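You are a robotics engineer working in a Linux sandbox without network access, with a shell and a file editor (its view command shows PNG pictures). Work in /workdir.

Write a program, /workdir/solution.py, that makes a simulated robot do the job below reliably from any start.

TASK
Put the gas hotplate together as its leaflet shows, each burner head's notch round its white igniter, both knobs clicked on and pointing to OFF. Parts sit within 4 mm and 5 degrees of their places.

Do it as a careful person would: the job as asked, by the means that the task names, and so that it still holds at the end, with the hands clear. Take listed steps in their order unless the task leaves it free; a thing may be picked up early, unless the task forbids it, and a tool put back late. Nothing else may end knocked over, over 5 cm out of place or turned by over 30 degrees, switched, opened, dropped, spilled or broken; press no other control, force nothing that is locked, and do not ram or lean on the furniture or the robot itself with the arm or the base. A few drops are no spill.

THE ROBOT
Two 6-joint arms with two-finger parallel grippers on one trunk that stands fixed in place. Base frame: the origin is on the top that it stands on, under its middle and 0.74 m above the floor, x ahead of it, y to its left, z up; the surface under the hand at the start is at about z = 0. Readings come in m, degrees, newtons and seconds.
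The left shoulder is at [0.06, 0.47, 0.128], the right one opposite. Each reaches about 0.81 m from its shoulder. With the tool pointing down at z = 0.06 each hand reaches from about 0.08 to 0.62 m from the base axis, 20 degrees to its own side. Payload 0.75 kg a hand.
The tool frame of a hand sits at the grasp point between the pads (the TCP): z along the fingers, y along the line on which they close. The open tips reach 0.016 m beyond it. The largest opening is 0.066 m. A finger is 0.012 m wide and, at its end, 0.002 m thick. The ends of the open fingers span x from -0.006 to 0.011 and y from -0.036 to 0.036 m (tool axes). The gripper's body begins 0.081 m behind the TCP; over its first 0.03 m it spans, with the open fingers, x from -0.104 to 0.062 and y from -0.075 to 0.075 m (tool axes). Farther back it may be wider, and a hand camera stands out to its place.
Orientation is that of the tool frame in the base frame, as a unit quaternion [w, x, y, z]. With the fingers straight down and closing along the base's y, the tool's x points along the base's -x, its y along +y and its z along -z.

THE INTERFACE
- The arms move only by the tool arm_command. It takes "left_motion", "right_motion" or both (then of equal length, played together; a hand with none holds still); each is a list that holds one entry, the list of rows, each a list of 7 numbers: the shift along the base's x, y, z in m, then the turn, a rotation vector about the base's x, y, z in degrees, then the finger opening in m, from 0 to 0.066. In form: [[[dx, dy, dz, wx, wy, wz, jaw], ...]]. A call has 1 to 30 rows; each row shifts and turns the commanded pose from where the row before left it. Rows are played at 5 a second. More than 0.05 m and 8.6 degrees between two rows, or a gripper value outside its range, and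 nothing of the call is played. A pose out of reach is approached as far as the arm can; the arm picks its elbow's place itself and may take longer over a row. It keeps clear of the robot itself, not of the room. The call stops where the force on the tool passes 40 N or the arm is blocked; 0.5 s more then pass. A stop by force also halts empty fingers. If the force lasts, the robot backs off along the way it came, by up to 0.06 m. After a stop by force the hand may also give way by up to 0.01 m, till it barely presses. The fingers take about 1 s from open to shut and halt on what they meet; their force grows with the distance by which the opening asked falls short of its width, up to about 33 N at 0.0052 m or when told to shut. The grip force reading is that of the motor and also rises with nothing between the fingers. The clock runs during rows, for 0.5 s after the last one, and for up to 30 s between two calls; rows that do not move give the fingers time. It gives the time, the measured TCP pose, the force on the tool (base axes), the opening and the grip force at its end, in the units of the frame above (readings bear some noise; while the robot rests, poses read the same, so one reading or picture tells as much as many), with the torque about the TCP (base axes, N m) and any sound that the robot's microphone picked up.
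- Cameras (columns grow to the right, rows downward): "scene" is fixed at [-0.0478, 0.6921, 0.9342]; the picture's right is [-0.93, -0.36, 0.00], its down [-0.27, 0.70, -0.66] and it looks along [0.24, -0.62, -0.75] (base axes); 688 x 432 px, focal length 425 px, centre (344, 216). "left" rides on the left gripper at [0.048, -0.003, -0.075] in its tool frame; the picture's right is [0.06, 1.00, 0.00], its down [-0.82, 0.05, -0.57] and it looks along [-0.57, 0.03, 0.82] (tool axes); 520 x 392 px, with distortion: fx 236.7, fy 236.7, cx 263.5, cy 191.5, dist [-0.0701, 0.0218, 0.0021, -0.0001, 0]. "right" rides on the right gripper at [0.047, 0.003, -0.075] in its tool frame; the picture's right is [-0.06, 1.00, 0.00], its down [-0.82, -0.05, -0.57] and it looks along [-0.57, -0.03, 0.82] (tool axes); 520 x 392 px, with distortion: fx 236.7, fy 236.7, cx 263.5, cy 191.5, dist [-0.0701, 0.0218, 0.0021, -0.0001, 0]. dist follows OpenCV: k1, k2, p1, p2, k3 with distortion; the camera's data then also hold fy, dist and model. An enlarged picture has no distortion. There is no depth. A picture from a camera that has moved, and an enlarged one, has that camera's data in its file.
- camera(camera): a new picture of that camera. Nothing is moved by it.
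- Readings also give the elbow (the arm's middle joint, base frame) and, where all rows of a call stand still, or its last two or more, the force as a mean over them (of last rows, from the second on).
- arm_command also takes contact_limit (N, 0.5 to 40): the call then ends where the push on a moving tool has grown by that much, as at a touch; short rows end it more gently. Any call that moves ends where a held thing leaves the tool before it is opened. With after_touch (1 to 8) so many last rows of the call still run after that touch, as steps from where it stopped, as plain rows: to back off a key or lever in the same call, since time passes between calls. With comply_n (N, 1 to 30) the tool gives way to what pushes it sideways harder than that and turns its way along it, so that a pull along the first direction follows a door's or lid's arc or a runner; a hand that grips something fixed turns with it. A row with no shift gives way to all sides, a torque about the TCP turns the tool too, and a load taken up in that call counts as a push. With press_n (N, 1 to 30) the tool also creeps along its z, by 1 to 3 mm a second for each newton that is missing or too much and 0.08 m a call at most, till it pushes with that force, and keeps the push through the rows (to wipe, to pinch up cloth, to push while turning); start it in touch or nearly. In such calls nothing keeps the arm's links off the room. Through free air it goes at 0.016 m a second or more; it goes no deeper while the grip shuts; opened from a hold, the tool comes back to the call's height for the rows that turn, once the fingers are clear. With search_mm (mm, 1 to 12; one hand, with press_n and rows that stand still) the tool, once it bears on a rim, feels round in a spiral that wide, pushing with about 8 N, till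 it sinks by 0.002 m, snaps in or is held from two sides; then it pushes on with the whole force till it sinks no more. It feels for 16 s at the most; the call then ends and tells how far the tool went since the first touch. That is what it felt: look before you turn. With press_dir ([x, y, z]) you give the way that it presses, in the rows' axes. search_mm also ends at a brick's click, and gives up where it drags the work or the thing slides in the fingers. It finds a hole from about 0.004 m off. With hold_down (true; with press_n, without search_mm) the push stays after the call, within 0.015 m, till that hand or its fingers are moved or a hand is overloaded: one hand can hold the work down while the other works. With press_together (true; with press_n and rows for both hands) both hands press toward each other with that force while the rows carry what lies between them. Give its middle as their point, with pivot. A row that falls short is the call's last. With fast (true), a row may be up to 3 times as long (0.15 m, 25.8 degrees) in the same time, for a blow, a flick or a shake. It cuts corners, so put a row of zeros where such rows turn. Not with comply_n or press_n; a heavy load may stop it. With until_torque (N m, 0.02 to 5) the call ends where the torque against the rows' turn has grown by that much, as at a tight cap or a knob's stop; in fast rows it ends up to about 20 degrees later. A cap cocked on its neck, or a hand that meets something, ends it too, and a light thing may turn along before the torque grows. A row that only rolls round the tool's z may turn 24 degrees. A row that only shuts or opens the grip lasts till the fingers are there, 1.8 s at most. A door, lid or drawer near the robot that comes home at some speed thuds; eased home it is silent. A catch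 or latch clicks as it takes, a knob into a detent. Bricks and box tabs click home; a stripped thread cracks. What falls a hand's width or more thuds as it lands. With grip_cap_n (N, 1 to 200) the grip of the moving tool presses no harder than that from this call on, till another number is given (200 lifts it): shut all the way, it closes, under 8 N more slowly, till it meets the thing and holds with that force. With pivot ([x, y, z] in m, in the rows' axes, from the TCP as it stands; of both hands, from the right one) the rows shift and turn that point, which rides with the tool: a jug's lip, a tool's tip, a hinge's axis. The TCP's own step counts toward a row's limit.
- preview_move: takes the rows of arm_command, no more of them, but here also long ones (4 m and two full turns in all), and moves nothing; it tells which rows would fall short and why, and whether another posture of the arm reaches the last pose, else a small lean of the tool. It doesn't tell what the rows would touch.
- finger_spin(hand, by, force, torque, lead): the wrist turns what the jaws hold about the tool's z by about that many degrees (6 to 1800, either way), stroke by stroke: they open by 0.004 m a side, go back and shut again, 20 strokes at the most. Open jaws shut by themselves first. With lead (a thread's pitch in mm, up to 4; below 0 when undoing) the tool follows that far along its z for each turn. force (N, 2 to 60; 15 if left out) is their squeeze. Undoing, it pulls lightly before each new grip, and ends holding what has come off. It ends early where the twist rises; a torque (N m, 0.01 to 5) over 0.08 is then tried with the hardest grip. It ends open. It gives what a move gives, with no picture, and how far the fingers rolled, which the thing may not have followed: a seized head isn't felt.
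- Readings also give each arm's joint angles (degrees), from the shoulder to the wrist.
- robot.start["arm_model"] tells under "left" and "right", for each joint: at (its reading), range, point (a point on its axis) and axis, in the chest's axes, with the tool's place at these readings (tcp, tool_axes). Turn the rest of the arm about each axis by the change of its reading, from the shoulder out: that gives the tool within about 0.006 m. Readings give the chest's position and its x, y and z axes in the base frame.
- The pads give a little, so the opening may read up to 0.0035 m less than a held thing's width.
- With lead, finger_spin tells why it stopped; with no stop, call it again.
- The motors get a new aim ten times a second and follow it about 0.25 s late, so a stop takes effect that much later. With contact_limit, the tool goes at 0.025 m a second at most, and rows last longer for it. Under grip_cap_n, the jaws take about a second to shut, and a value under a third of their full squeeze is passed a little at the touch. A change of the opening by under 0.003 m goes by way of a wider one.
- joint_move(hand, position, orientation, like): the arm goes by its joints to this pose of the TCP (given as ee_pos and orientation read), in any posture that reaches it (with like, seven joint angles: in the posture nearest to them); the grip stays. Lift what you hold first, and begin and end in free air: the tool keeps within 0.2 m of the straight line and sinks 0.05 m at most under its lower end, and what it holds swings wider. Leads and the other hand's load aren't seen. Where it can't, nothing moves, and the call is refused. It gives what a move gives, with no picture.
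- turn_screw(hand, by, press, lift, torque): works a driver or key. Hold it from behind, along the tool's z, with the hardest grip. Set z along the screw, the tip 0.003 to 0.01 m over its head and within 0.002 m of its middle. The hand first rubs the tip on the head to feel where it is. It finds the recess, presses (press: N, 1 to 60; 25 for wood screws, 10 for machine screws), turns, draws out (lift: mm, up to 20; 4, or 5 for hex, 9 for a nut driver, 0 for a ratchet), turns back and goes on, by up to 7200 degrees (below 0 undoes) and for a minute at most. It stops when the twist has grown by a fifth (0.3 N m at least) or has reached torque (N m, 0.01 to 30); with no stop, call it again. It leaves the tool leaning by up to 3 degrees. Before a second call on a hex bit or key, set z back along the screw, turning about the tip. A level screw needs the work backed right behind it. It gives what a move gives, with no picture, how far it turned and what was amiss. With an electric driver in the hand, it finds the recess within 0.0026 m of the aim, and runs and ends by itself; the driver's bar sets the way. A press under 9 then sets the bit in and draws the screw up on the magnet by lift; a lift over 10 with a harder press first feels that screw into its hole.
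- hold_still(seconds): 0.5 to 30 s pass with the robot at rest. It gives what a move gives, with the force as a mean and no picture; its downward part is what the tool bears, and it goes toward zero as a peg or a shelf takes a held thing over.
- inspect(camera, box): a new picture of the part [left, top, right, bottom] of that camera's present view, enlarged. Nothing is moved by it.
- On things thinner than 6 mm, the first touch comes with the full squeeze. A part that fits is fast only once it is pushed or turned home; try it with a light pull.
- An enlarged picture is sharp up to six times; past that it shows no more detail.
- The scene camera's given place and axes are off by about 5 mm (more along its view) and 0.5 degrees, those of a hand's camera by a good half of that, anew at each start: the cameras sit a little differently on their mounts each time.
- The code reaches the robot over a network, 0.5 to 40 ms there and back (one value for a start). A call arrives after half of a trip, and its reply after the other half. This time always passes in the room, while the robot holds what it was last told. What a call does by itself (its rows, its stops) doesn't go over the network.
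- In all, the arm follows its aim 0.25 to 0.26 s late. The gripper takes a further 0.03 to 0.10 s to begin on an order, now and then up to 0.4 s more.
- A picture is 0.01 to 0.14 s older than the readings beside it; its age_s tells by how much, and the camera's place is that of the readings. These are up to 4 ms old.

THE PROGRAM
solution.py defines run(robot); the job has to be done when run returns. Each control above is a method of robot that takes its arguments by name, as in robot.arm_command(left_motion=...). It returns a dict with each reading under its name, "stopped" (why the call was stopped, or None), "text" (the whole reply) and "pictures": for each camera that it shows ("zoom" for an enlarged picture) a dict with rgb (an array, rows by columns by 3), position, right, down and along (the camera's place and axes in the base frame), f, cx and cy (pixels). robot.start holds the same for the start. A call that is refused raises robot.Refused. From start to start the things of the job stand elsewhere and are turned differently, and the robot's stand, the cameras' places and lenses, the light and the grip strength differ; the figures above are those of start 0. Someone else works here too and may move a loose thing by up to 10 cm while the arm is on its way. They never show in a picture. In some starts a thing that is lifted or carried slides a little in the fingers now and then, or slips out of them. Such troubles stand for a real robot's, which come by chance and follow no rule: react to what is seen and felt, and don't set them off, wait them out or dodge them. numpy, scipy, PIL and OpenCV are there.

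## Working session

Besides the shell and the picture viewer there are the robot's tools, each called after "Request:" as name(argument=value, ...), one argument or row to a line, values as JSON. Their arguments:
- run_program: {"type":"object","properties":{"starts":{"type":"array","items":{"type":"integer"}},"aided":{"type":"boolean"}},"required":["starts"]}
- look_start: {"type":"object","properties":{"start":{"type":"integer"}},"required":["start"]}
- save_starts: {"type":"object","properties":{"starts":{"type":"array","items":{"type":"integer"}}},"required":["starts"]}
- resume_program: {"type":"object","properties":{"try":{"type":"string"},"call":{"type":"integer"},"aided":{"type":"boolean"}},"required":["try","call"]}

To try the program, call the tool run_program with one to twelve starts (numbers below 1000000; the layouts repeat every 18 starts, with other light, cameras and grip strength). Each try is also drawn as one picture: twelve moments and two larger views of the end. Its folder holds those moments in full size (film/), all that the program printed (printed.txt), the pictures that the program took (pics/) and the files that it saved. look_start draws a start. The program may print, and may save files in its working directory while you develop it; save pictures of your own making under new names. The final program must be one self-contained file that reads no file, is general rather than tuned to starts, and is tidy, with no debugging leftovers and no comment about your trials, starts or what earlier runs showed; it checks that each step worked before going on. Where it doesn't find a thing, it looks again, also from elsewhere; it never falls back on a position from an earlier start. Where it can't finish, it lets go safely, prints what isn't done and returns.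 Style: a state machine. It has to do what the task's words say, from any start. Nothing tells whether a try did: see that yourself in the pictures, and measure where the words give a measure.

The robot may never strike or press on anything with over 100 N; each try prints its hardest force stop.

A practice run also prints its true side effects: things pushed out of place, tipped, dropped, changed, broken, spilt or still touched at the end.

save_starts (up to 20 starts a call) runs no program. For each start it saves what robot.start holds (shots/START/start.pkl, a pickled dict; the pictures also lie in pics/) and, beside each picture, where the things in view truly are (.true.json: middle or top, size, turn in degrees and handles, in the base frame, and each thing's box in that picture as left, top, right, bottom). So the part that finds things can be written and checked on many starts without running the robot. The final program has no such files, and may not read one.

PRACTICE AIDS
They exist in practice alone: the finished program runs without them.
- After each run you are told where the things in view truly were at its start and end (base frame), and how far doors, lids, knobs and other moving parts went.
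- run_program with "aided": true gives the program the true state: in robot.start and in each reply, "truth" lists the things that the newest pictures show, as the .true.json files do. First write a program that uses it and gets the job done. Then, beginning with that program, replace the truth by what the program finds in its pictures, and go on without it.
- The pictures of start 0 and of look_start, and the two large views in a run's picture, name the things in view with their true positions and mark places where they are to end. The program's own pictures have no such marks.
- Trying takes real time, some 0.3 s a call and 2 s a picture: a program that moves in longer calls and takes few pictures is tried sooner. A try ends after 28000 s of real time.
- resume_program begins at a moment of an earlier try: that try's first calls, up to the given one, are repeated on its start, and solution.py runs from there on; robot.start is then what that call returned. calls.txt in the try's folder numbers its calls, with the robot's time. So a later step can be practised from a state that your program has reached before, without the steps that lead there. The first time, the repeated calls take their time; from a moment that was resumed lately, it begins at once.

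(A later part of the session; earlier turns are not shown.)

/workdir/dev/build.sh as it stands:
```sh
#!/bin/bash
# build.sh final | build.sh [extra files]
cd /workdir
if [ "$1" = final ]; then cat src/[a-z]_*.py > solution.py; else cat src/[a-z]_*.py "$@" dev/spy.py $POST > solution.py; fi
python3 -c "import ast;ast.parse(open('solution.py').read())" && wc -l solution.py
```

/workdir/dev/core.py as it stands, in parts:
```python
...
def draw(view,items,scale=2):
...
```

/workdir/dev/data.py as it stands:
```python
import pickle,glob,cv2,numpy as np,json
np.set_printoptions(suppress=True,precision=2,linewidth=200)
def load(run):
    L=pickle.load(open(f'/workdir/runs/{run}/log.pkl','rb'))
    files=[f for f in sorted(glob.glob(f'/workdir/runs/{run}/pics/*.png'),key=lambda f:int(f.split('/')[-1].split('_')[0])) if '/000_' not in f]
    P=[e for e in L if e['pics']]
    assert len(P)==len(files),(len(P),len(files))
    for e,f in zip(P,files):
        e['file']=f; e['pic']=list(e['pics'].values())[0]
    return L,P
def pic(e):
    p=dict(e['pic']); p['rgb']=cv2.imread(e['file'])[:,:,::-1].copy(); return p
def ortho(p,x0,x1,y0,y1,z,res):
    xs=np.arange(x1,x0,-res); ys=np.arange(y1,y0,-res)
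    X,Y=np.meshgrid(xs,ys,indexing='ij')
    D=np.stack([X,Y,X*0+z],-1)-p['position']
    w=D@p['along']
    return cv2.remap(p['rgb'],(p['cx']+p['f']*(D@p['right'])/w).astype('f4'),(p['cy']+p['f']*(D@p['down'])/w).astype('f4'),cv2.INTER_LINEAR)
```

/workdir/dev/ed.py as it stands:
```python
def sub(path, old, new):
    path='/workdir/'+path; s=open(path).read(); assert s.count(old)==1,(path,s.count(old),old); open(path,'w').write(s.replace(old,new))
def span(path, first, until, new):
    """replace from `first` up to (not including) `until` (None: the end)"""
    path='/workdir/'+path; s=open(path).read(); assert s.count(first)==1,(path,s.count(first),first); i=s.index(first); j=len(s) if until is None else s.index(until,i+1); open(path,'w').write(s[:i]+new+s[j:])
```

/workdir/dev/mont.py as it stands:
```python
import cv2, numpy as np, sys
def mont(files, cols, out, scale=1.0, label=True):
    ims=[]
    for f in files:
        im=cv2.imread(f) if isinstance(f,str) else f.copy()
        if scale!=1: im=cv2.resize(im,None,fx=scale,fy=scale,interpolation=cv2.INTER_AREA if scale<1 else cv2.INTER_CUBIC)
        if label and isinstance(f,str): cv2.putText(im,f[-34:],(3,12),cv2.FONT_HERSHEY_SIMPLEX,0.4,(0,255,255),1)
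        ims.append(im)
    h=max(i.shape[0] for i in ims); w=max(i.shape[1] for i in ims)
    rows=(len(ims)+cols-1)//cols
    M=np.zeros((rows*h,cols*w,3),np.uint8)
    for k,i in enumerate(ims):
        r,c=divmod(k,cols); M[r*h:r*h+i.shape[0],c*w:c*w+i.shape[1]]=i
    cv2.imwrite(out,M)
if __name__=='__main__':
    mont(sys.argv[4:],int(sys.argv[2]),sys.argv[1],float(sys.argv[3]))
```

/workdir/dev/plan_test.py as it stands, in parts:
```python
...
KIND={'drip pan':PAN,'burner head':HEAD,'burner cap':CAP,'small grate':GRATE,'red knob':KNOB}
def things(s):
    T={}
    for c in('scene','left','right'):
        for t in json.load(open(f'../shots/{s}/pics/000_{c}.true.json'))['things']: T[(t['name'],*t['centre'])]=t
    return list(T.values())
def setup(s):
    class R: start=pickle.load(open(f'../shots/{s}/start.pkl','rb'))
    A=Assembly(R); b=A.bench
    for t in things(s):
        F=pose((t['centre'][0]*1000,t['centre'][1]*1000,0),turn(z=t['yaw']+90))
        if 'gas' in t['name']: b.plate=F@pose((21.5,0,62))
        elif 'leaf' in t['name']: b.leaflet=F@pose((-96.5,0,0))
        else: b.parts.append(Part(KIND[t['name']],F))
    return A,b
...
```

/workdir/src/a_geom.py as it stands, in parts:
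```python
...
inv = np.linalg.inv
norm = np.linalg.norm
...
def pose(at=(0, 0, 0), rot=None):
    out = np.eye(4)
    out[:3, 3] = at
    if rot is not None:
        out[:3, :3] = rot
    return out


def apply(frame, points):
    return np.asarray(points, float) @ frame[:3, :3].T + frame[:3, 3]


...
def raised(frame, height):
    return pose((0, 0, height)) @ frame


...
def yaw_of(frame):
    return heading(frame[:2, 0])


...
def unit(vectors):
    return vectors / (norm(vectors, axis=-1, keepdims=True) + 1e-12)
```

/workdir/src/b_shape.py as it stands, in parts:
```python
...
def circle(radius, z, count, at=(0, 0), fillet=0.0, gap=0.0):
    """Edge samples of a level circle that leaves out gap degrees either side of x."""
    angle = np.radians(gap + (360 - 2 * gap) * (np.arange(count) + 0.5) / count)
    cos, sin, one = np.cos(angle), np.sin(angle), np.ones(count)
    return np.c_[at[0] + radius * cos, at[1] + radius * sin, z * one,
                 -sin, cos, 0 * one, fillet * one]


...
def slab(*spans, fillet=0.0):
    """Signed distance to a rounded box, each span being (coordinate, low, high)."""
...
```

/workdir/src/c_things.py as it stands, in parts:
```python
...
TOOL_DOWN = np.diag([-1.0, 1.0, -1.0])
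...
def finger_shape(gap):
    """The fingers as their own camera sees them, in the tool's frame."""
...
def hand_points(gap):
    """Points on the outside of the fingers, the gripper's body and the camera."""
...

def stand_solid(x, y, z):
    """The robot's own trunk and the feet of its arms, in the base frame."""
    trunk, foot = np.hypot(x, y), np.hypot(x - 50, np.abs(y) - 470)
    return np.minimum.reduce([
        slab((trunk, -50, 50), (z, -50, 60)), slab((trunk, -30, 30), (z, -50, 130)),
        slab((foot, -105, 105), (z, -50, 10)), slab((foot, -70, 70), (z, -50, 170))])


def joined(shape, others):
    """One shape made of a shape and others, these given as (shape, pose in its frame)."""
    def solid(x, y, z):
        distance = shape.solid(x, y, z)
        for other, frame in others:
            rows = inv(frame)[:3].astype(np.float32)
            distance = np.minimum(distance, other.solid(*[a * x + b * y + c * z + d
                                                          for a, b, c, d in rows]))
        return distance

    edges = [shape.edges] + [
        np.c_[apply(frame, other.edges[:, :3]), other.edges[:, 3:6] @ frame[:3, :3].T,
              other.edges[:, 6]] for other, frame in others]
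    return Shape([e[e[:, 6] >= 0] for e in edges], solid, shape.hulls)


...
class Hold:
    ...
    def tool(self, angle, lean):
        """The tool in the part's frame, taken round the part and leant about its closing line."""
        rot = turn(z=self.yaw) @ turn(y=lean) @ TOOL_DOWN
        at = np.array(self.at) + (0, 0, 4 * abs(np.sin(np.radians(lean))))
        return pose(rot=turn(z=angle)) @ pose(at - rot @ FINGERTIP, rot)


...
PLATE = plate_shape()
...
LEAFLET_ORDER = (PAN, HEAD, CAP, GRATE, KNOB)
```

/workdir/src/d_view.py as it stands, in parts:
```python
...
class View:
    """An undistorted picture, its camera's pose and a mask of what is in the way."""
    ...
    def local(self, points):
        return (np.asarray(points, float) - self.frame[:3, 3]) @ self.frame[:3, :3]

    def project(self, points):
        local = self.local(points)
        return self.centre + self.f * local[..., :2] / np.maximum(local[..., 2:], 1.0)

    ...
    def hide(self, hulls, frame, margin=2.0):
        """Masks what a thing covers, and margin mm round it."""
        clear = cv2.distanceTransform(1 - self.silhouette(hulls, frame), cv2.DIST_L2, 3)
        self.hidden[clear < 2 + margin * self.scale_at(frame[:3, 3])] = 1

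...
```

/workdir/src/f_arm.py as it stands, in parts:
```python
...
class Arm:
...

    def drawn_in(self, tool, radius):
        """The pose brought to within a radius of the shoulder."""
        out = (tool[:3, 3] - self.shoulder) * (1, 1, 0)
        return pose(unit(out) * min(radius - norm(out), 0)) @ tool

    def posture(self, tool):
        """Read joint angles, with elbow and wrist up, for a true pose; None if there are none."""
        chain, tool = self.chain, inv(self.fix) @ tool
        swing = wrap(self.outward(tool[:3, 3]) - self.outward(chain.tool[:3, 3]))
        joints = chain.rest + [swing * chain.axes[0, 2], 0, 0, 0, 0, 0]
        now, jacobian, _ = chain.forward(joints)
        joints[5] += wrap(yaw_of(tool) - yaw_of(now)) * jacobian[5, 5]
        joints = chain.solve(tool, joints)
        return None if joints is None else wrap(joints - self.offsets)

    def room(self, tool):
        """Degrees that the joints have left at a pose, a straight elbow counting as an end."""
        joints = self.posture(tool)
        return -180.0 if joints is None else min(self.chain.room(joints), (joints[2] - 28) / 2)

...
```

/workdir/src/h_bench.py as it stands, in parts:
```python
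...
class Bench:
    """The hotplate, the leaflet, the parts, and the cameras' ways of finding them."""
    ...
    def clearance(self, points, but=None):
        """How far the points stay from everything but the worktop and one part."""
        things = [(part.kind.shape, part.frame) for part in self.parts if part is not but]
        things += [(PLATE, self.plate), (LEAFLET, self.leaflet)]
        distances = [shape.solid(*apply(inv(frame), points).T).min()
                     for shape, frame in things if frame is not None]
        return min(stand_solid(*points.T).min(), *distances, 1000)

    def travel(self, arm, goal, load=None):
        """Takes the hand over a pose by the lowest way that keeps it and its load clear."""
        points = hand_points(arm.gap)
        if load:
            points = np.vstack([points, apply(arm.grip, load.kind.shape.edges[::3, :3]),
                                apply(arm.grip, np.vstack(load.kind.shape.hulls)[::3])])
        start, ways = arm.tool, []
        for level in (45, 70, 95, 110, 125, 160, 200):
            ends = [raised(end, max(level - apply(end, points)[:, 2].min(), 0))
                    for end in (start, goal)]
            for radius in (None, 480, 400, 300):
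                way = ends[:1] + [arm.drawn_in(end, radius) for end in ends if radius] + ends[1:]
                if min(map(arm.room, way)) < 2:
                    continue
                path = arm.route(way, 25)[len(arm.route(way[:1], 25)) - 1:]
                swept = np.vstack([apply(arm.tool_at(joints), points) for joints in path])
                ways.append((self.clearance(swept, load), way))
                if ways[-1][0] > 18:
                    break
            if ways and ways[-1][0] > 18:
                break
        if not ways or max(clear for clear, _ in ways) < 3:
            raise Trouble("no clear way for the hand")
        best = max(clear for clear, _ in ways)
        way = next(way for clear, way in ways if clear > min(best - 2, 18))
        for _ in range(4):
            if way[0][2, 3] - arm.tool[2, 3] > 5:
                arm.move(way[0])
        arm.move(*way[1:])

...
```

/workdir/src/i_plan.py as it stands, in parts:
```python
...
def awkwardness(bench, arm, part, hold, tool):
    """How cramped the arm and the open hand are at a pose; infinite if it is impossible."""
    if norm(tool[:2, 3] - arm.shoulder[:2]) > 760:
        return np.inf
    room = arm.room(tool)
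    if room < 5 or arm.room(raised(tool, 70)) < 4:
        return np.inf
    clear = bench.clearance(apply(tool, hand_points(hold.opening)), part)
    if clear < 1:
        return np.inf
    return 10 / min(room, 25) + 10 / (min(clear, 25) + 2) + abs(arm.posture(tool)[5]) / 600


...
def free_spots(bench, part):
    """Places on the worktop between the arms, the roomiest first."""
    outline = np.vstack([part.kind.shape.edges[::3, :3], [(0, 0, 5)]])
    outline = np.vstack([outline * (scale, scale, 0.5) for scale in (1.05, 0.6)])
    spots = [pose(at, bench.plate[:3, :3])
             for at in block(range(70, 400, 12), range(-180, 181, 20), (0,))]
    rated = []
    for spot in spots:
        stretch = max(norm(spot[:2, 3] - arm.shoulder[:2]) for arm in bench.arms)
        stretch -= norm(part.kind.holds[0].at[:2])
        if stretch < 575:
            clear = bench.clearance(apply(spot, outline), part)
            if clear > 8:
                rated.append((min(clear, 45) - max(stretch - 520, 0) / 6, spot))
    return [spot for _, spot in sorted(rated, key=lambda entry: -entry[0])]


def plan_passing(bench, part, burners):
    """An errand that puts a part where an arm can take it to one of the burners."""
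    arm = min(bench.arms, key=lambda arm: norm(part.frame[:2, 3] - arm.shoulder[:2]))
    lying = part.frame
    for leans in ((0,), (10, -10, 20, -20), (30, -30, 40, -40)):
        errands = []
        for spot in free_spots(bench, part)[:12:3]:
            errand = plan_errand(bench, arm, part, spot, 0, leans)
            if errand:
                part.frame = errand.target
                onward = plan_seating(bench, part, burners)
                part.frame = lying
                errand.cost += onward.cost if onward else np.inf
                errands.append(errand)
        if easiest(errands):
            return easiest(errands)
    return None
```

```bash
cd /workdir/dev && sed -i "s/        else: b.parts.append/        elif t['name'] in KIND: b.parts.append/" plan_test.py && cat > t8.py <<'EOF'
from plan_test import *
for s in range(18):
    o=[(t['name'],t['centre']) for t in things(s) if t['name'] not in KIND and 'hotplate' not in t['name']]
    if o: print(s,o)
A,b=setup(0); a=b.arms[0]
for z in(20,60,100,140,180,220,260,300):
    print(z,[(r,round(float(a.room(pose((60+r,470,z),TOOL_DOWN))))) for r in (110,130,160,480,520,540,560,580,590)])
print(a.chain.limits.T)
for r in(130,540,560,580,590): print(a.posture(pose((60+r,470,100),TOOL_DOWN)))
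tr=Bench.travel
def travel(b,arm,goal,load=None):
    try: tr(b,arm,goal,load)
    except Trouble: print('fail',arm.side,arm.tool[:3,3],yaw_of(arm.tool),goal[:3,3],yaw_of(goal),load and load.kind.name,b.clearance(apply(arm.tool,hand_points(66)),load),b.clearance(apply(goal,hand_points(66)),load),arm.room(arm.tool),arm.room(goal)); raise
Bench.travel=travel
import sys; sys.argv=['',0,2,5,7]
src=open('plan_test.py').read(); exec('if 1:'+src.split("'__main__':")[1])
EOF
python3 t8.py | cut -c1-220
```

```text
8 [('coffee filter ring', [0.305, -0.795, 0.013])]
16 [('coffee filter ring', [0.355, -0.845, 0.013]), ('coffee basket', [0.405, -0.965, 0.023]), ('pump stem', [0.285, -1.035, 0.08])]
20 [(110, 14), (130, 17), (160, 22), (480, 28), (520, 21), (540, 17), (560, 12), (580, 6), (590, 1)]
60 [(110, 20), (130, 22), (160, 27), (480, 26), (520, 19), (540, 15), (560, 10), (580, 2), (590, -5)]
100 [(110, 26), (130, 28), (160, 32), (480, 24), (520, 17), (540, 12), (560, 6), (580, -6), (590, -180)]
140 [(110, 33), (130, 35), (160, 39), (480, 22), (520, 14), (540, 8), (560, 0), (580, -180), (590, -180)]
180 [(110, 34), (130, 36), (160, 40), (480, 18), (520, 9), (540, 2), (560, -180), (580, -180), (590, -180)]
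220 [(110, 27), (130, 29), (160, 32), (480, 14), (520, 2), (540, -180), (560, -180), (580, -180), (590, -180)]
260 [(110, 20), (130, 22), (160, 25), (480, 7), (520, -180), (540, -180), (560, -180), (580, -180), (590, -180)]
300 [(110, 13), (130, 15), (160, 18), (480, -180), (520, -180), (540, -180), (560, -180), (580, -180), (590, -180)]
[[-175. -104.    2. -175. -105. -175.]
 [ 175.   70.  178.  175.  126.  175.]]
[  0.08 -41.75 149.54   0.    72.26   0.01]
[ 0.04 40.68 52.54  0.   86.82 -0.03]
[ 0.04 47.16 40.65  0.   92.24 -0.03]
[  0.04  59.49  16.85   0.   103.7   -0.04]
None
fail right [65.42 93.71 55.3 ] 168.9999999997725 [ 412.93 -140.76   81.3 ] -135.00000000000003 drip pan 6.299994440569435 3.3000000000000114 9.137697391371916 24.94531806851009
0 10 1 4s pL1 c3.1 z95 | TROUBLE no clear way for the hand
fail right [ 552.35 -390.13   60.5 ] 117.99999999845454 [95.3 77.  35.5] 179.99999999999997 grate 96.17605806175902 3.360005995203224 23.251749488732116 14.455453057503817
2 10 7 18s pL1 c3.1 z95 | pL(118, -100) c4.9 z45 | pR-1 c3.1 z95 | hL1 c2.5 z95 | hL(142, 40) c5.7 z110 | hR-1 c2.4 z95 | cR-1 c2.0 z110 | cL1 c2.2 z110 | gR-1 c3.5 z95 | TROUBLE no clear way for the hand
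fail right [350.7 -52.4 238.3] 179.99674448627388 [ 290.1 -469.9  230. ] 180.0 None 145.7960039626605 122.0 0.5328409107179368 35.16250844818342
5 9 0 0s TROUBLE no clear way for the hand
fail right [ 300.06 -244.99   61.52] -94.99999995682974 [ 31.   126.47  36.52] -90.00000000000001 grate 63.353395175215155 16.72244678704739 48.55505630806957 10.8078481885495
7 10 7 15s pL1 c3.1 z95 | pL-1 c3.4 z95v | hL1 c2.4 z95 | hL(106, -80) c4.8 z95v | hR-1 c2.8 z95 | cL1 c2.0 z110 | cR-1 c2.1 z110 | gR-1 c3.4 z110 | TROUBLE no clear way for the hand
```

```bash
cd /workdir/dev && cat > t8.py <<'EOF'
from core import *
ims=[]
for run in ['007_start0','007_start17']:
  L,P=load(run)
  for e in [P[0]]+[e for e in P if 'side' in e and e['args']['box']==[0,0,520,392]][4:6]:
    v=View(pic(e),e['frame']); im=cv2.resize(np.clip(v.rgb[:,:,::-1]*1.5,0,255).astype('u1'),None,fx=1,fy=1)
    for at,r,z in [((0,0),50,0),((0,0),50,60),((0,0),30,130),((50,470),105,10),((50,-470),105,10),((50,-470),70,100),((50,470),70,100)]:
        c=circle(r,z,60,at)[:,:3]
        for p in v.project(c[v.local(c)[:,2]>30]): cv2.circle(im,tuple(p.round().astype(int)),0,(0,255,0),-1)
    ims.append(im)
mont(ims,3,'../pics/m1.png')
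EOF
python3 t8.py
```

```text
(no output)
```

View /workdir/pics/m1.png

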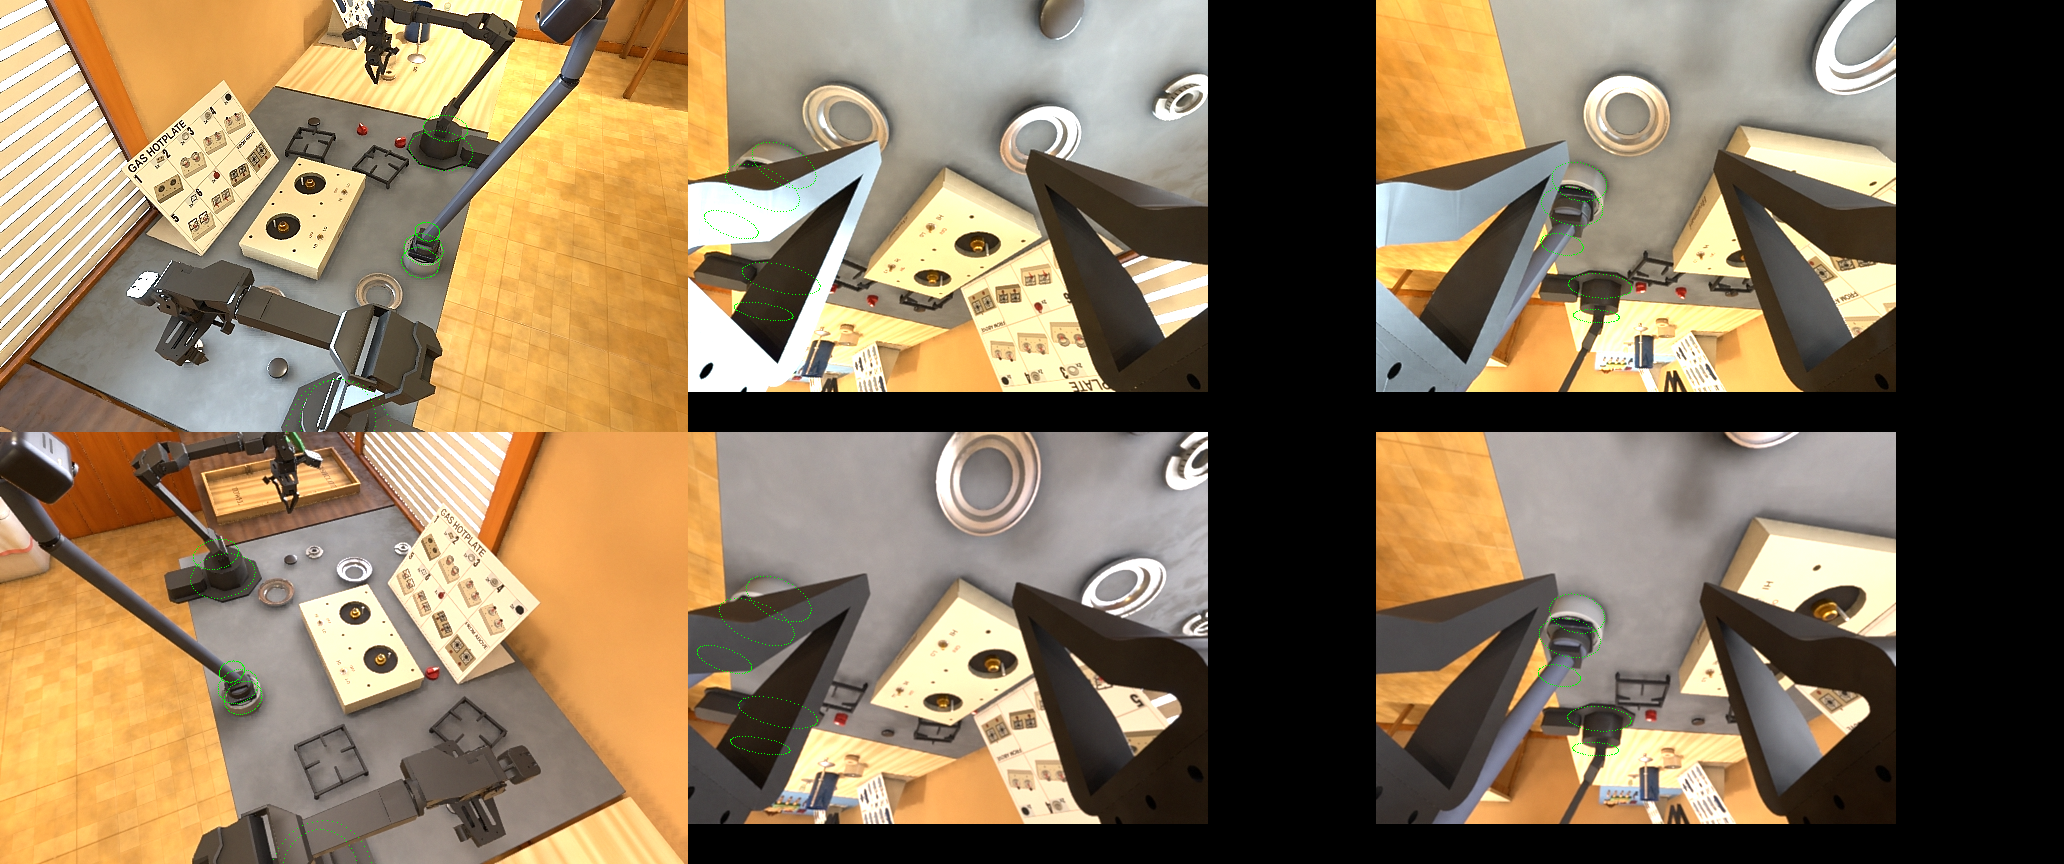

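```bash
cd /workdir/dev && python3 - <<'EOF'
from ed import *
span('src/c_things.py','def stand_solid','def joined','''def stand_solid(x, y, z):
    """The robot's own mast and the feet of its arms, in the base frame."""
    mast, foot = np.hypot(x, y), np.hypot(x - 60, np.abs(y) - 470)
    return np.minimum.reduce([
        slab((mast, -49, 49), (z, -50, 48), fillet=1), slab((mast, -37, 37), (z, 0, 115), fillet=5),
        np.hypot(x + 0.35 * np.maximum(z - 100, 0), y) - 22,
        slab((foot, -102, 102), (z, -50, 22)), slab((foot, -68, 68), (z, -50, 170))])


''')
span('src/f_arm.py','    def drawn_in','    def posture','''    def drawn_in(self, tool, radius):
        """The pose brought to within a radius of the shoulder, and within reach."""
        out = (tool[:3, 3] - self.shoulder) * (1, 1, 0)
        for pull in max(norm(out) - radius, 0) + np.arange(0, 200, 8):
            nearer = pose(-pull * unit(out)) @ tool
            if self.room(nearer) > 2:
                return nearer
        return tool

''')
sub('src/h_bench.py','''                way = ends[:1] + [arm.drawn_in(end, radius) for end in ends if radius] + ends[1:]
''','''                way = [arm.drawn_in(end, np.inf) for end in ends]
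                way[1:1] = [arm.drawn_in(end, radius) for end in ends if radius]
''')
span('src/i_plan.py','        if stretch < 575','def plan_passing','''        if stretch < 560:
            clear = bench.clearance(apply(spot, outline), part)
            if clear > 8:
                rated.append((min(clear, 45) - max(stretch - 525, 0) / 4, spot))
    chosen = []
    for _, spot in sorted(rated, key=lambda entry: -entry[0]):
        if all(norm(spot[:2, 3] - other[:2, 3]) > 22 for other in chosen):
            chosen.append(spot)
    return chosen


''')
sub('src/i_plan.py','[:12:3]','[:4]')
sub('src/i_plan.py','range(70, 400, 12), range(-180, 181, 20)','range(84, 330, 6), range(-180, 181, 10)')
EOF
export OMP_NUM_THREADS=1; (python3 plan_test.py 0 1 2 3 4 5 6 7 8 > /tmp/a.txt 2>&1 & python3 plan_test.py 9 10 11 12 13 14 15 16 17 > /tmp/b.txt 2>&1; wait); cat /tmp/a.txt /tmp/b.txt | sed -E 's/ c[0-9.]+ z[0-9]+v?//g'
```

```text
0 10 10 23s pL1 | pL(120, 100) | pR-1 | hL1 | hL(126, -20) | hR-1 | cL1 | cR-1 | gR-1 | gR(126, 130) | gL1 | kR-1 | kR(114, 10) lean10 | kL1
1 10 10 26s pL1 | pL(126, -80) | pR-1 | hL1 | hL(126, 10) lean10 | hR-1 | cR-1 | cL1 | gR-1 | gR(126, -130) | gL1 | kR-1 | kR(114, 10) | kL1
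2 10 10 26s pL1 | pL(120, 100) | pR-1 | hL1 | hL(120, -50) lean10 | hR-1 | cR-1 | cL1 | gR-1 | gR(132, -110) | gL1 | kR-1 | kR(114, 10) | kL1
3 10 10 19s pL1 | pL(120, 100) | pR-1 | hL1 | hL(120, -50) | hR-1 | cR-1 | cL1 | gR-1 | gR1 | kR-1 | kR1
4 10 10 23s pL1 | pL(120, 100) | pR-1 | hL1 | hL(120, -50) lean10 | hR-1 | cR-1 | cL1 | gR-1 | gR1 | kR-1 | kR1
5 9 3 10s pL1 | pL(120, 100) | pR-1 | hL1
6 10 10 22s pL1 | pL(120, 100) | pR-1 | hL1 | hL(126, -20) | hR-1 | cR-1 | cL1 | gR-1 | gR(126, 130) | gL1 | kR-1 | kR(114, 10) | kL1
7 10 10 17s pL1 | pL-1 | hL1 | hL(102, -70) | hR-1 | cL1 | cR-1 | gR-1 | gR(84, 140) lean10 | gL1 | kR-1 | kR(114, 10) | kL1
8 10 10 19s pL1 | pL-1 | hL1 | hL(102, -70) | hR-1 | cR-1 | cL1 | gR-1 | gR(84, 140) lean10 | gL1 | kR-1 | kR(114, 10) | kL1
9 10 10 21s pL1 | pL(120, -100) | pR-1 | hL1 | hL(144, -40) | hR-1 | cR-1 | cL1 | gR-1 | gR1 | kR-1 | kR(114, 10) lean10 | kL1
10 10 10 28s pL1 | pL(120, 100) | pR-1 | hL1 | hL(120, -50) lean10 | hR-1 | cR-1 | cL1 | gR-1 | gR(126, 130) | gL1 | kR-1 | kR(114, 10) | kL1
11 10 10 23s pL1 | pL(120, 100) | pR-1 | hL1 | hL(120, -50) | hR-1 | cL1 | cR-1 | gR-1 | gR(126, -130) | gL1 | kR-1 | kR(114, 10) | kL1
12 9 3 9s pL1 | pL(120, 100) | pR-1 | hL1
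13 10 10 28s pL1 | pL(120, 100) | pR-1 | hL1 | hL(120, -50) lean10 | hR-1 | cL1 | cR-1 | gR-1 | gR(126, 130) | gL1 | kR-1 | kR(114, 10) | kL1
14 10 10 17s pL1 | pL-1 | hL1 | hL(102, 70) | hR-1 | cL1 | cR-1 | gR-1 | gR(84, 140) lean10 | gL1 | kR-1 | kR(114, 10) | kL1
15 10 10 22s pL1 | pL(120, 100) | pR-1 | hL1 | hL(120, -50) | hR-1 | cL1 | cR-1 | gR-1 | gR(126, 130) | gL1 | kR-1 | kR(114, 10) | kL1
16 10 10 21s pL1 | pL(120, 100) | pR-1 | hL1 | hL(120, -50) | hR-1 | cL1 | cR-1 | gR-1 | gR(126, 130) | gL1 | kR-1 | kR(114, 10) | kL1
17 10 10 27s pL1 | pL(120, 100) | pR-1 | hL1 | hL(120, -50) lean20 | hR-1 | cL1 | cR-1 | gR-1 | gR(126, 130) | gL1 | kR-1 | kR(114, 10) | kL1
```

```bash
cd /workdir/dev && python3 - <<'EOF'
from ed import *
sub('src/i_plan.py','arm.room(raised(tool, 70)) < 4','arm.room(raised(tool, 70)) < 2.5')
sub('src/i_plan.py','max(stretch - 525, 0) / 4','max(stretch - 490, 0) / 6')
EOF
cd .. && dev/build.sh
```

```text
1656 solution.py
```

Request:
run_program(
  starts=[3,11],
  aided=true,
)

```text
start 3: the program ran to its end; ended at 279 s after 152 calls; force stops 0; side effects: porch bowl0 is still touched; picture: runs/008_start3/film.png
truly, at the start (base frame, m): drip pan middle [0.388, 0.223, 0.01], turned 125.0 degrees; burner head middle [0.411, 0.388, 0.01], turned -156.0 degrees; burner cap middle [0.309, 0.396, 0.008], turned -76.0 degrees; small grate middle [0.443, -0.369, 0.021], turned -67.0 degrees; drip pan middle [0.113, 0.158, 0.01], turned -72.0 degrees; burner head middle [0.572, 0.253, 0.01], turned 88.0 degrees; burner cap middle [0.611, -0.448, 0.008], turned -171.0 degrees; small grate middle [0.08, -0.31, 0.021], turned -84.0 degrees; red knob middle [0.283, -0.489, 0.014], turned 102.0 degrees; red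 knob middle [0.437, -0.548, 0.014], turned -55.0 degrees; gas hotplate middle [0.348, -0.065, 0.039], turned -90.0 degrees; hotplate leaflet middle [0.642, -0.032, 0.133], turned -92.0 degrees
truly, at the end (base frame, m): drip pan middle [0.276, 0.412, 0.222], turned 156.0 degrees; burner head middle [0.411, 0.388, 0.01], turned -156.0 degrees; burner cap middle [0.309, 0.396, 0.008], turned -76.0 degrees; small grate middle [0.443, -0.369, 0.021], turned -67.0 degrees; drip pan middle [0.113, 0.158, 0.01], turned -72.0 degrees; burner head middle [0.572, 0.253, 0.01], turned 88.0 degrees; burner cap middle [0.611, -0.448, 0.008], turned -171.0 degrees; small grate middle [0.08, -0.31, 0.021], turned -84.0 degrees; red knob middle [0.283, -0.489, 0.014], turned 102.0 degrees; red knob middle [0.437, -0.548, 0.014], turned -55.0 degrees; linen tray middle [0.375, 0.82, 0.023], turned 0.0 degrees
74s] ALIGN
[150 274s]   meas drip pan sup 0.95 151 at [376.7  21.9  90.1] yaw 44.4 tilt 2.1 d [-0.1  0.  -0.3  0.2  0.1  0. ] | truth off [ 4.6 -2.5 -1.9] yaw 0.0 tilt 2
[150 274s]     grip vs plan [ 1.1  0.8  1.4 -0.9  0.4 -0. ] gap 2.3
[151 274s]   bearings False [0. 0. 0. 0. 0. 0.]
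ALIGN: the hotplate is not where it was
[151 274s] RECOVER
[151 274s] FINISH
real 240 s, cpu 82 s, pictures 76
.                                                                                                                                                                                                                                                                                                                                                                                                                                                                                                                                                                                                                                                                                                                                                                                                                                                                                                                                                                                                                                                                                                                                                                                                                                                                                                                                                                                                                                                                                                                                                                                                                                                                                                                                                                                                                                                                                                                                                                                                                                                                                                                                                                                    .

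start 11: the program ran to its end; ended at 9 s after 5 calls; force stops 0; side effects: none; picture: runs/008_start11/film.png
truly, at the start (base frame, m): drip pan middle [0.393, 0.312, 0.01], turned -111.0 degrees; burner head middle [0.565, 0.33, 0.01], turned -7.0 degrees; burner cap middle [0.525, 0.432, 0.008], turned 67.0 degrees; small grate middle [0.47, -0.305, 0.021], turned 152.0 degrees; drip pan middle [0.077, 0.241, 0.01], turned -106.0 degrees; burner head middle [0.438, 0.539, 0.01], turned -169.0 degrees; burner cap middle [0.437, -0.488, 0.008], turned -74.0 degrees; small grate middle [0.145, -0.256, 0.021], turned -179.0 degrees; red knob middle [0.335, -0.447, 0.014], turned 178.0 degrees; red knob middle [0.204, -0.409, 0.014], turned -56.0 degrees; gas hotplate middle [0.348, 0.035, 0.039], turned -90.0 degrees; hotplate leaflet middle [0.618, 0.038, 0.133], turned -93.0 degrees
truly, at the end (base frame, m): drip pan middle [0.393, 0.312, 0.01], turned -111.0 degrees; burner head middle [0.565, 0.33, 0.01], turned -7.0 degrees; burner cap middle [0.525, 0.432, 0.008], turned 67.0 degrees; small grate middle [0.47, -0.305, 0.021], turned 152.0 degrees; drip pan middle [0.077, 0.241, 0.01], turned -106.0 degrees; burner head middle [0.438, 0.539, 0.01], turned -169.0 degrees; burner cap middle [0.437, -0.488, 0.008], turned -74.0 degrees; small grate middle [0.145, -0.256, 0.021], turned -179.0 degrees; red knob middle [0.335, -0.447, 0.014], turned 178.0 degrees; red knob middle [0.204, -0.409, 0.014], turned -56.0 degrees; coffee filter ring middle [0.355, -0.795, 0.013], turned -90.0 degrees
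f.scene(apply(self.plate, block((80, 400), (-380, 380), (-62, 210))))
                      ~~~~~^^^^^^^^^^^^^^^^^^^^^^^^^^^^^^^^^^^^^^^^^^^^^^^^^^^^^^^
  File "solution.py", line 43, in apply
    return np.asarray(points, float) @ frame[:3, :3].T + frame[:3, 3]
                                       ~~~~~^^^^^^^^
TypeError: 'NoneType' object is not subscriptable

real 8 s, cpu 2 s, pictures 3
.                                                                                                                                                                                                                                                                                                                                                                                                                                                                                                                                                                                                                                                                                                                                                                                                                                                                                                                                                                                                                                                                                                                                                                                                                                                                                                                                                                                                                                                                                                                                                                                                                                                                                                                                                                                                                                                                                                                                                                                                                                                                                  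                                                                                                  .
```

```bash
cd /workdir && cut -c1-230 runs/008_start3/printed.txt | head -60; cd dev; cat > show.py <<'EOF'
"""show.py run n n ... : pictures with what was fitted on them"""
from core import *
import sys
KN={k.name:k for k in LEAFLET_ORDER}
def notes(run): return pickle.load(open(f'/workdir/runs/{run}/notes.pkl','rb'))
def view_of(L,n,frame=None):
    e=L[n-1]; v=View(pic(e),e['frame'] if frame is None else frame)
    if 'tool' in e: v.hide(finger_shape(e['gap']).hulls,v.frame@inv(e['frame'])@e['tool'],1.)
    return v
def show(run,ns,scale=1):
    L,P=load(run); N=notes(run); ims=[]
    for n in ns:
        if 'file' not in L[n-1]: continue
        v=view_of(L,n); items=[]
        for m in N:
            if m.get('view')!=n: continue
            C=v.frame@inv(m['frame'])
            if m['what']=='measure': items.append((KN[m['kind']].shape,C@m['out']))
            if m['what']=='bearings':
                items.append((joined(PLATE,[(KN[k].shape,inv(m['plate'])@F) for k,F in m['parts']]),C@m['plate']))
                if len(items)==1: v.hidden=np.unpackbits(m['hidden'])[:v.hidden.size].reshape(v.hidden.shape)
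        im=draw(v,items,scale); cv2.putText(im,f'{run} {n}',(4,14),0,.45,(0,255,255)); ims.append(im)
    return ims
if __name__=='__main__':
    ims=[]; run=None
    for a in sys.argv[1:]:
        if 'start' in a: run=a
        else: ims+=show(run,range(int(a.split('-')[0]),int(a.split('-')[-1])+1))
    mont(ims,min(len(ims),3 if len(ims)<7 else 4),'/workdir/pics/m1.png')
EOF
python3 show.py 008_start11 3-5 008_start3 110-151
```

```text
[0 0s] LOCATE
[5 6s] leaflet (array([642., -33.,   0.]), -92)
[5 6s] CALIBRATE
[41 80s] calib 9 miss 0.44 plate [372.71 -66.12  62.     0.     0.    -0.58] (array([ 2.8,  0.2,  0.1, -5.5, -3. , -0.9]), array([-0.9, -1.8, -1.5,  0.2,  0. , -0.3])) (array([-1.1,  0. ,  0.4,  1.8, -0.2,  0. ]), array([ 3.8,  2.
[42 80s] leaflet (array([645., -36.,   0.]), -93)
[42 80s] SURVEY
[45 85s]   meas grate sup 0.25 434 at [670.5 592.1  -3.9] yaw -1.4 tilt 1.7 d [ 7.7  0.9 -3.9 -0.9 -1.4 -1.5] | truth off [227.  961.5  -3.9] yaw -24.4 tilt 0
[46 85s]   meas burner head sup 0.9 270 at [422.  384.5  -4.4] yaw -66.5 tilt 0.0 d [  1.7  -1.7  -4.4   0.    0.  -66.5] | truth off [11.  -3.5 -4.4] yaw -0.5 tilt 0
[47 85s]   meas burner cap sup 0.79 156 at [320.8 393.7  -6.2] yaw 0.0 tilt 0.8 d [ 4.3 -2.5 -6.2 -0.2 -0.8 -0. ] | truth off [11.7 -2.2 -6.7] yaw 0.0 tilt 0
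[48 85s]   meas burner cap sup 0.27 120 at [734.6 547.2  -0.5] yaw 0.0 tilt 0.3 d [ 4.3  1.  -0.5 -0.2 -0.3  0. ] | truth off [425.6 151.3  -1. ] yaw 0.0 tilt 0
[49 85s]   meas burner cap sup 0.26 121 at [705.2 382.8  -2.1] yaw 0.0 tilt 0.0 d [-0.1 -4.7 -2.1  0.   0.   0. ] | truth off [396.2 -13.2  -2.6] yaw 0.0 tilt 0
[52 91s]   meas drip pan sup 0.98 330 at [396.5 220.6  -0.2] yaw 0.0 tilt 0.2 d [-0.2  0.6 -0.2 -0.2 -0.   0. ] | truth off [ 8.5 -2.3 -0.2] yaw 0.0 tilt 0
[53 91s]   meas burner cap sup 0.24 124 at [743.8 422.3  -1.7] yaw 0.0 tilt 0.2 d [ 4.6 -0.2 -1.7  0.   0.2  0. ] | truth off [434.9  26.3  -2.2] yaw 0.0 tilt 0
[56 96s]   meas burner head sup 0.9 219 at [580.5 247.4  -1.9] yaw 177.6 tilt 0.2 d [  0.2  -1.4  -1.9  -0.1   0.3 177.6] | truth off [ 8.5 -5.6 -1.9] yaw -0.4 tilt 0
[57 96s]   meas burner cap sup 0.24 128 at [739.4 502.9   3.3] yaw -0.0 tilt 0.2 d [ 2.8  1.6  3.3  0.2 -0.1 -0. ] | truth off [430.4 106.8   2.8] yaw 0.0 tilt 0
[60 101s]   meas burner cap sup 0.33 156 at [409.4 385.4  -0.7] yaw 0.0 tilt 0.1 d [ 5.7  7.9 -0.7  0.1  0.1 -0. ] | truth off [100.4 -10.7  -1.2] yaw 0.0 tilt 0
[63 106s]   meas drip pan sup 0.96 291 at [119.7 161.6  -2.7] yaw -0.0 tilt 0.2 d [-0.3 -0.9 -2.7  0.2 -0.1  0. ] | truth off [ 6.7  3.6 -2.7] yaw 0.0 tilt 0
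[64 106s]   meas knob sup 0.87 198 at [ 284.3 -492.3   -8.2] yaw -167.1 tilt 0.3 d [   6.8  -38.5   -8.2   -0.2   -0.3 -167.1] | truth off [ 1.3 -3.2 -8.7] yaw 0.9 tilt 0
[65 106s]   meas burner cap sup 0.74 147 at [ 606.1 -441.2   -4.3] yaw 0.0 tilt 0.8 d [ 11.1 -19.9  -4.3  -0.8  -0.3   0. ] | truth off [-4.9  6.9 -4.8] yaw 0.0 tilt 0
[68 113s]   meas grate sup 0.79 430 at [  82.3 -306.5   -5.2] yaw 5.0 tilt 0.2 d [  1.  -19.   -5.2   0.2  -0.1  -1. ] | truth off [ 2.2  3.5 -5.2] yaw -1.0 tilt 0
[69 113s]   meas grate sup 0.68 396 at [ 442.9 -367.6   -3.4] yaw 22.9 tilt 0.4 d [-2.1  7.4 -3.4  0.3 -0.2 -1.1] | truth off [-0.2  1.3 -3.4] yaw -0.1 tilt 0
[70 113s]   meas knob sup 0.89 201 at [ 284.7 -492.9   -7. ] yaw -164.7 tilt 0.1 d [   9.7  -37.9   -7.     0.1    0.1 -164.7] | truth off [ 1.7 -3.9 -7.5] yaw 3.3 tilt 0
[71 113s]   meas knob sup 0.84 173 at [ 284.9 -493.1   -7.1] yaw -165.9 tilt 0.2 d [  -0.1    4.4   -7.1    0.2    0.2 -165.9] | truth off [ 1.9 -4.1 -7.6] yaw 2.1 tilt 0
[72 113s]   meas burner cap sup 0.44 123 at [ -28.  -127.2    1.6] yaw 0.0 tilt 0.6 d [-3.  -4.7  1.6  0.5  0.4  0. ] | truth off [-336.9 -523.3    1.1] yaw 0.0 tilt 0
[73 113s]   meas burner cap sup 0.46 148 at [ 535.1 -431.3   -2.6] yaw 0.0 tilt 1.1 d [ 8.9 -1.3 -2.6  1.   0.6  0. ] | truth off [-75.8  16.6  -3.1] yaw 0.0 tilt 0
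[77 124s]   meas grate sup 0.88 278 at [ 443.2 -373.4   -4. ] yaw 22.7 tilt 0.4 d [ 7.4  1.6 -4.  -0.4 -0.  -1.3] | truth off [ 0.2 -4.3 -4. ] yaw -0.3 tilt 0
[78 124s]   meas knob sup 0.9 204 at [ 281.6 -491.2   -1.8] yaw -168.5 tilt 0.3 d [  -0.5    0.1   -1.8   -0.4   -0.1 -168.5] | truth off [-1.4 -2.2 -2.3] yaw -0.5 tilt 0
[79 124s]   meas knob sup 0.96 187 at [ 435.3 -552.6   -3.1] yaw 34.2 tilt 0.3 d [ 7.  -2.6 -3.1 -0.2  0.3 34.2] | truth off [-1.6 -4.5 -3.6] yaw -0.8 tilt 0
[80 124s]   meas burner cap sup 0.88 122 at [ 621.9 -453.7  -11.8] yaw -0.0 tilt 1.0 d [ 16.1   0.1 -11.8  -0.3   1.   -0. ] | truth off [ 11.1  -5.6 -12.3] yaw 0.0 tilt 0
[89 144s]   meas grate sup 0.87 253 at [  81.2 -307.3   -3. ] yaw 4.9 tilt 0.2 d [-0.   1.  -3.   0.2 -0.1 -1.1] | truth off [ 1.2  2.7 -3. ] yaw -1.1 tilt 0
[99 173s]   meas grate sup 0.22 425 at [686.1 597.5  -2.4] yaw -0.4 tilt 0.7 d [ 2.6 -0.  -2.4 -0.4  0.6 -0.4] | truth off [243.3 966.6  -2.4] yaw -23.4 tilt 0
[102 180s]   meas grate sup 0.84 269 at [  81.2 -307.4   -3.9] yaw 5.2 tilt 0.3 d [-1.3  1.3 -3.9  0.2 -0.3 -0.8] | truth off [ 1.1  2.5 -3.9] yaw -0.8 tilt 0
[120 235s] CHOOSE
[120 235s] APPROACH drip pan left burner 1 from [397. 221.  -0.] to [374.  22.  51.] cost 3.21 lean 0 yaws 150 -166
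[122 242s]   meas drip pan sup 0.94 296 at [394.5 220.9  -1.2] yaw -0.0 tilt 0.2 d [-2.   0.3 -1.   0.1 -0.1  0. ] | truth off [ 6.5 -2.1 -1.2] yaw 0.0 tilt 0
[127 246s]   meas drip pan sup 0.95 257 at [394.3 221.2  -1.4] yaw -0.0 tilt 0.1 d [-0.2  0.3 -0.2  0.  -0.1  0. ] | truth off [ 6.3 -1.8 -1.4] yaw 0.0 tilt 0
[133 253s]   meas drip pan sup 0.94 189 at [394.3 221.3  -1.1] yaw -0.0 tilt 0.2 d [ 0.1  0.1  0.3 -0.  -0.2  0. ] | truth off [ 6.3 -1.7 -1.1] yaw 0.0 tilt 0
[133 253s] GRASP
[138 259s]   lower 10.8/2 8.2/2 6.2/2 3.9/2 2.1/2 0.3/2 stray 1.8
[146 268s]   rise 0.0/-0 0.8/-4 3.9/-4 10.0/-3 20.4/-4 25.5/-4 stray 1.04
[147 268s]   meas drip pan sup 0.93 150 at [395.8 220.4  23.6] yaw -0.1 tilt 0.6 d [ 1.  -0.4 -0.7  0.3 -0.4 -0. ] | truth off [ 5.7 -2.6 -1.4] yaw 0.0 tilt 0
[147 268s]     grip vs plan [ 1.   0.8  1.1 -0.7  0.4 -0.1] gap 2.3
[147 268s] CARRY
[149 274s] ALIGN
[150 274s]   meas drip pan sup 0.95 151 at [376.7  21.9  90.1] yaw 44.4 tilt 2.1 d [-0.1  0.  -0.3  0.2  0.1  0. ] | truth off [ 4.6 -2.5 -1.9] yaw 0.0 tilt 2
[150 274s]     grip vs plan [ 1.1  0.8  1.4 -0.9  0.4 -0. ] gap 2.3
[151 274s]   bearings False [0. 0. 0. 0. 0. 0.]
ALIGN: the hotplate is not where it was
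[151 274s] RECOVER
[151 274s] FINISH
real 240 s, cpu 82 s, pictures 76
.                                                                                                                                                                                                                                     
```

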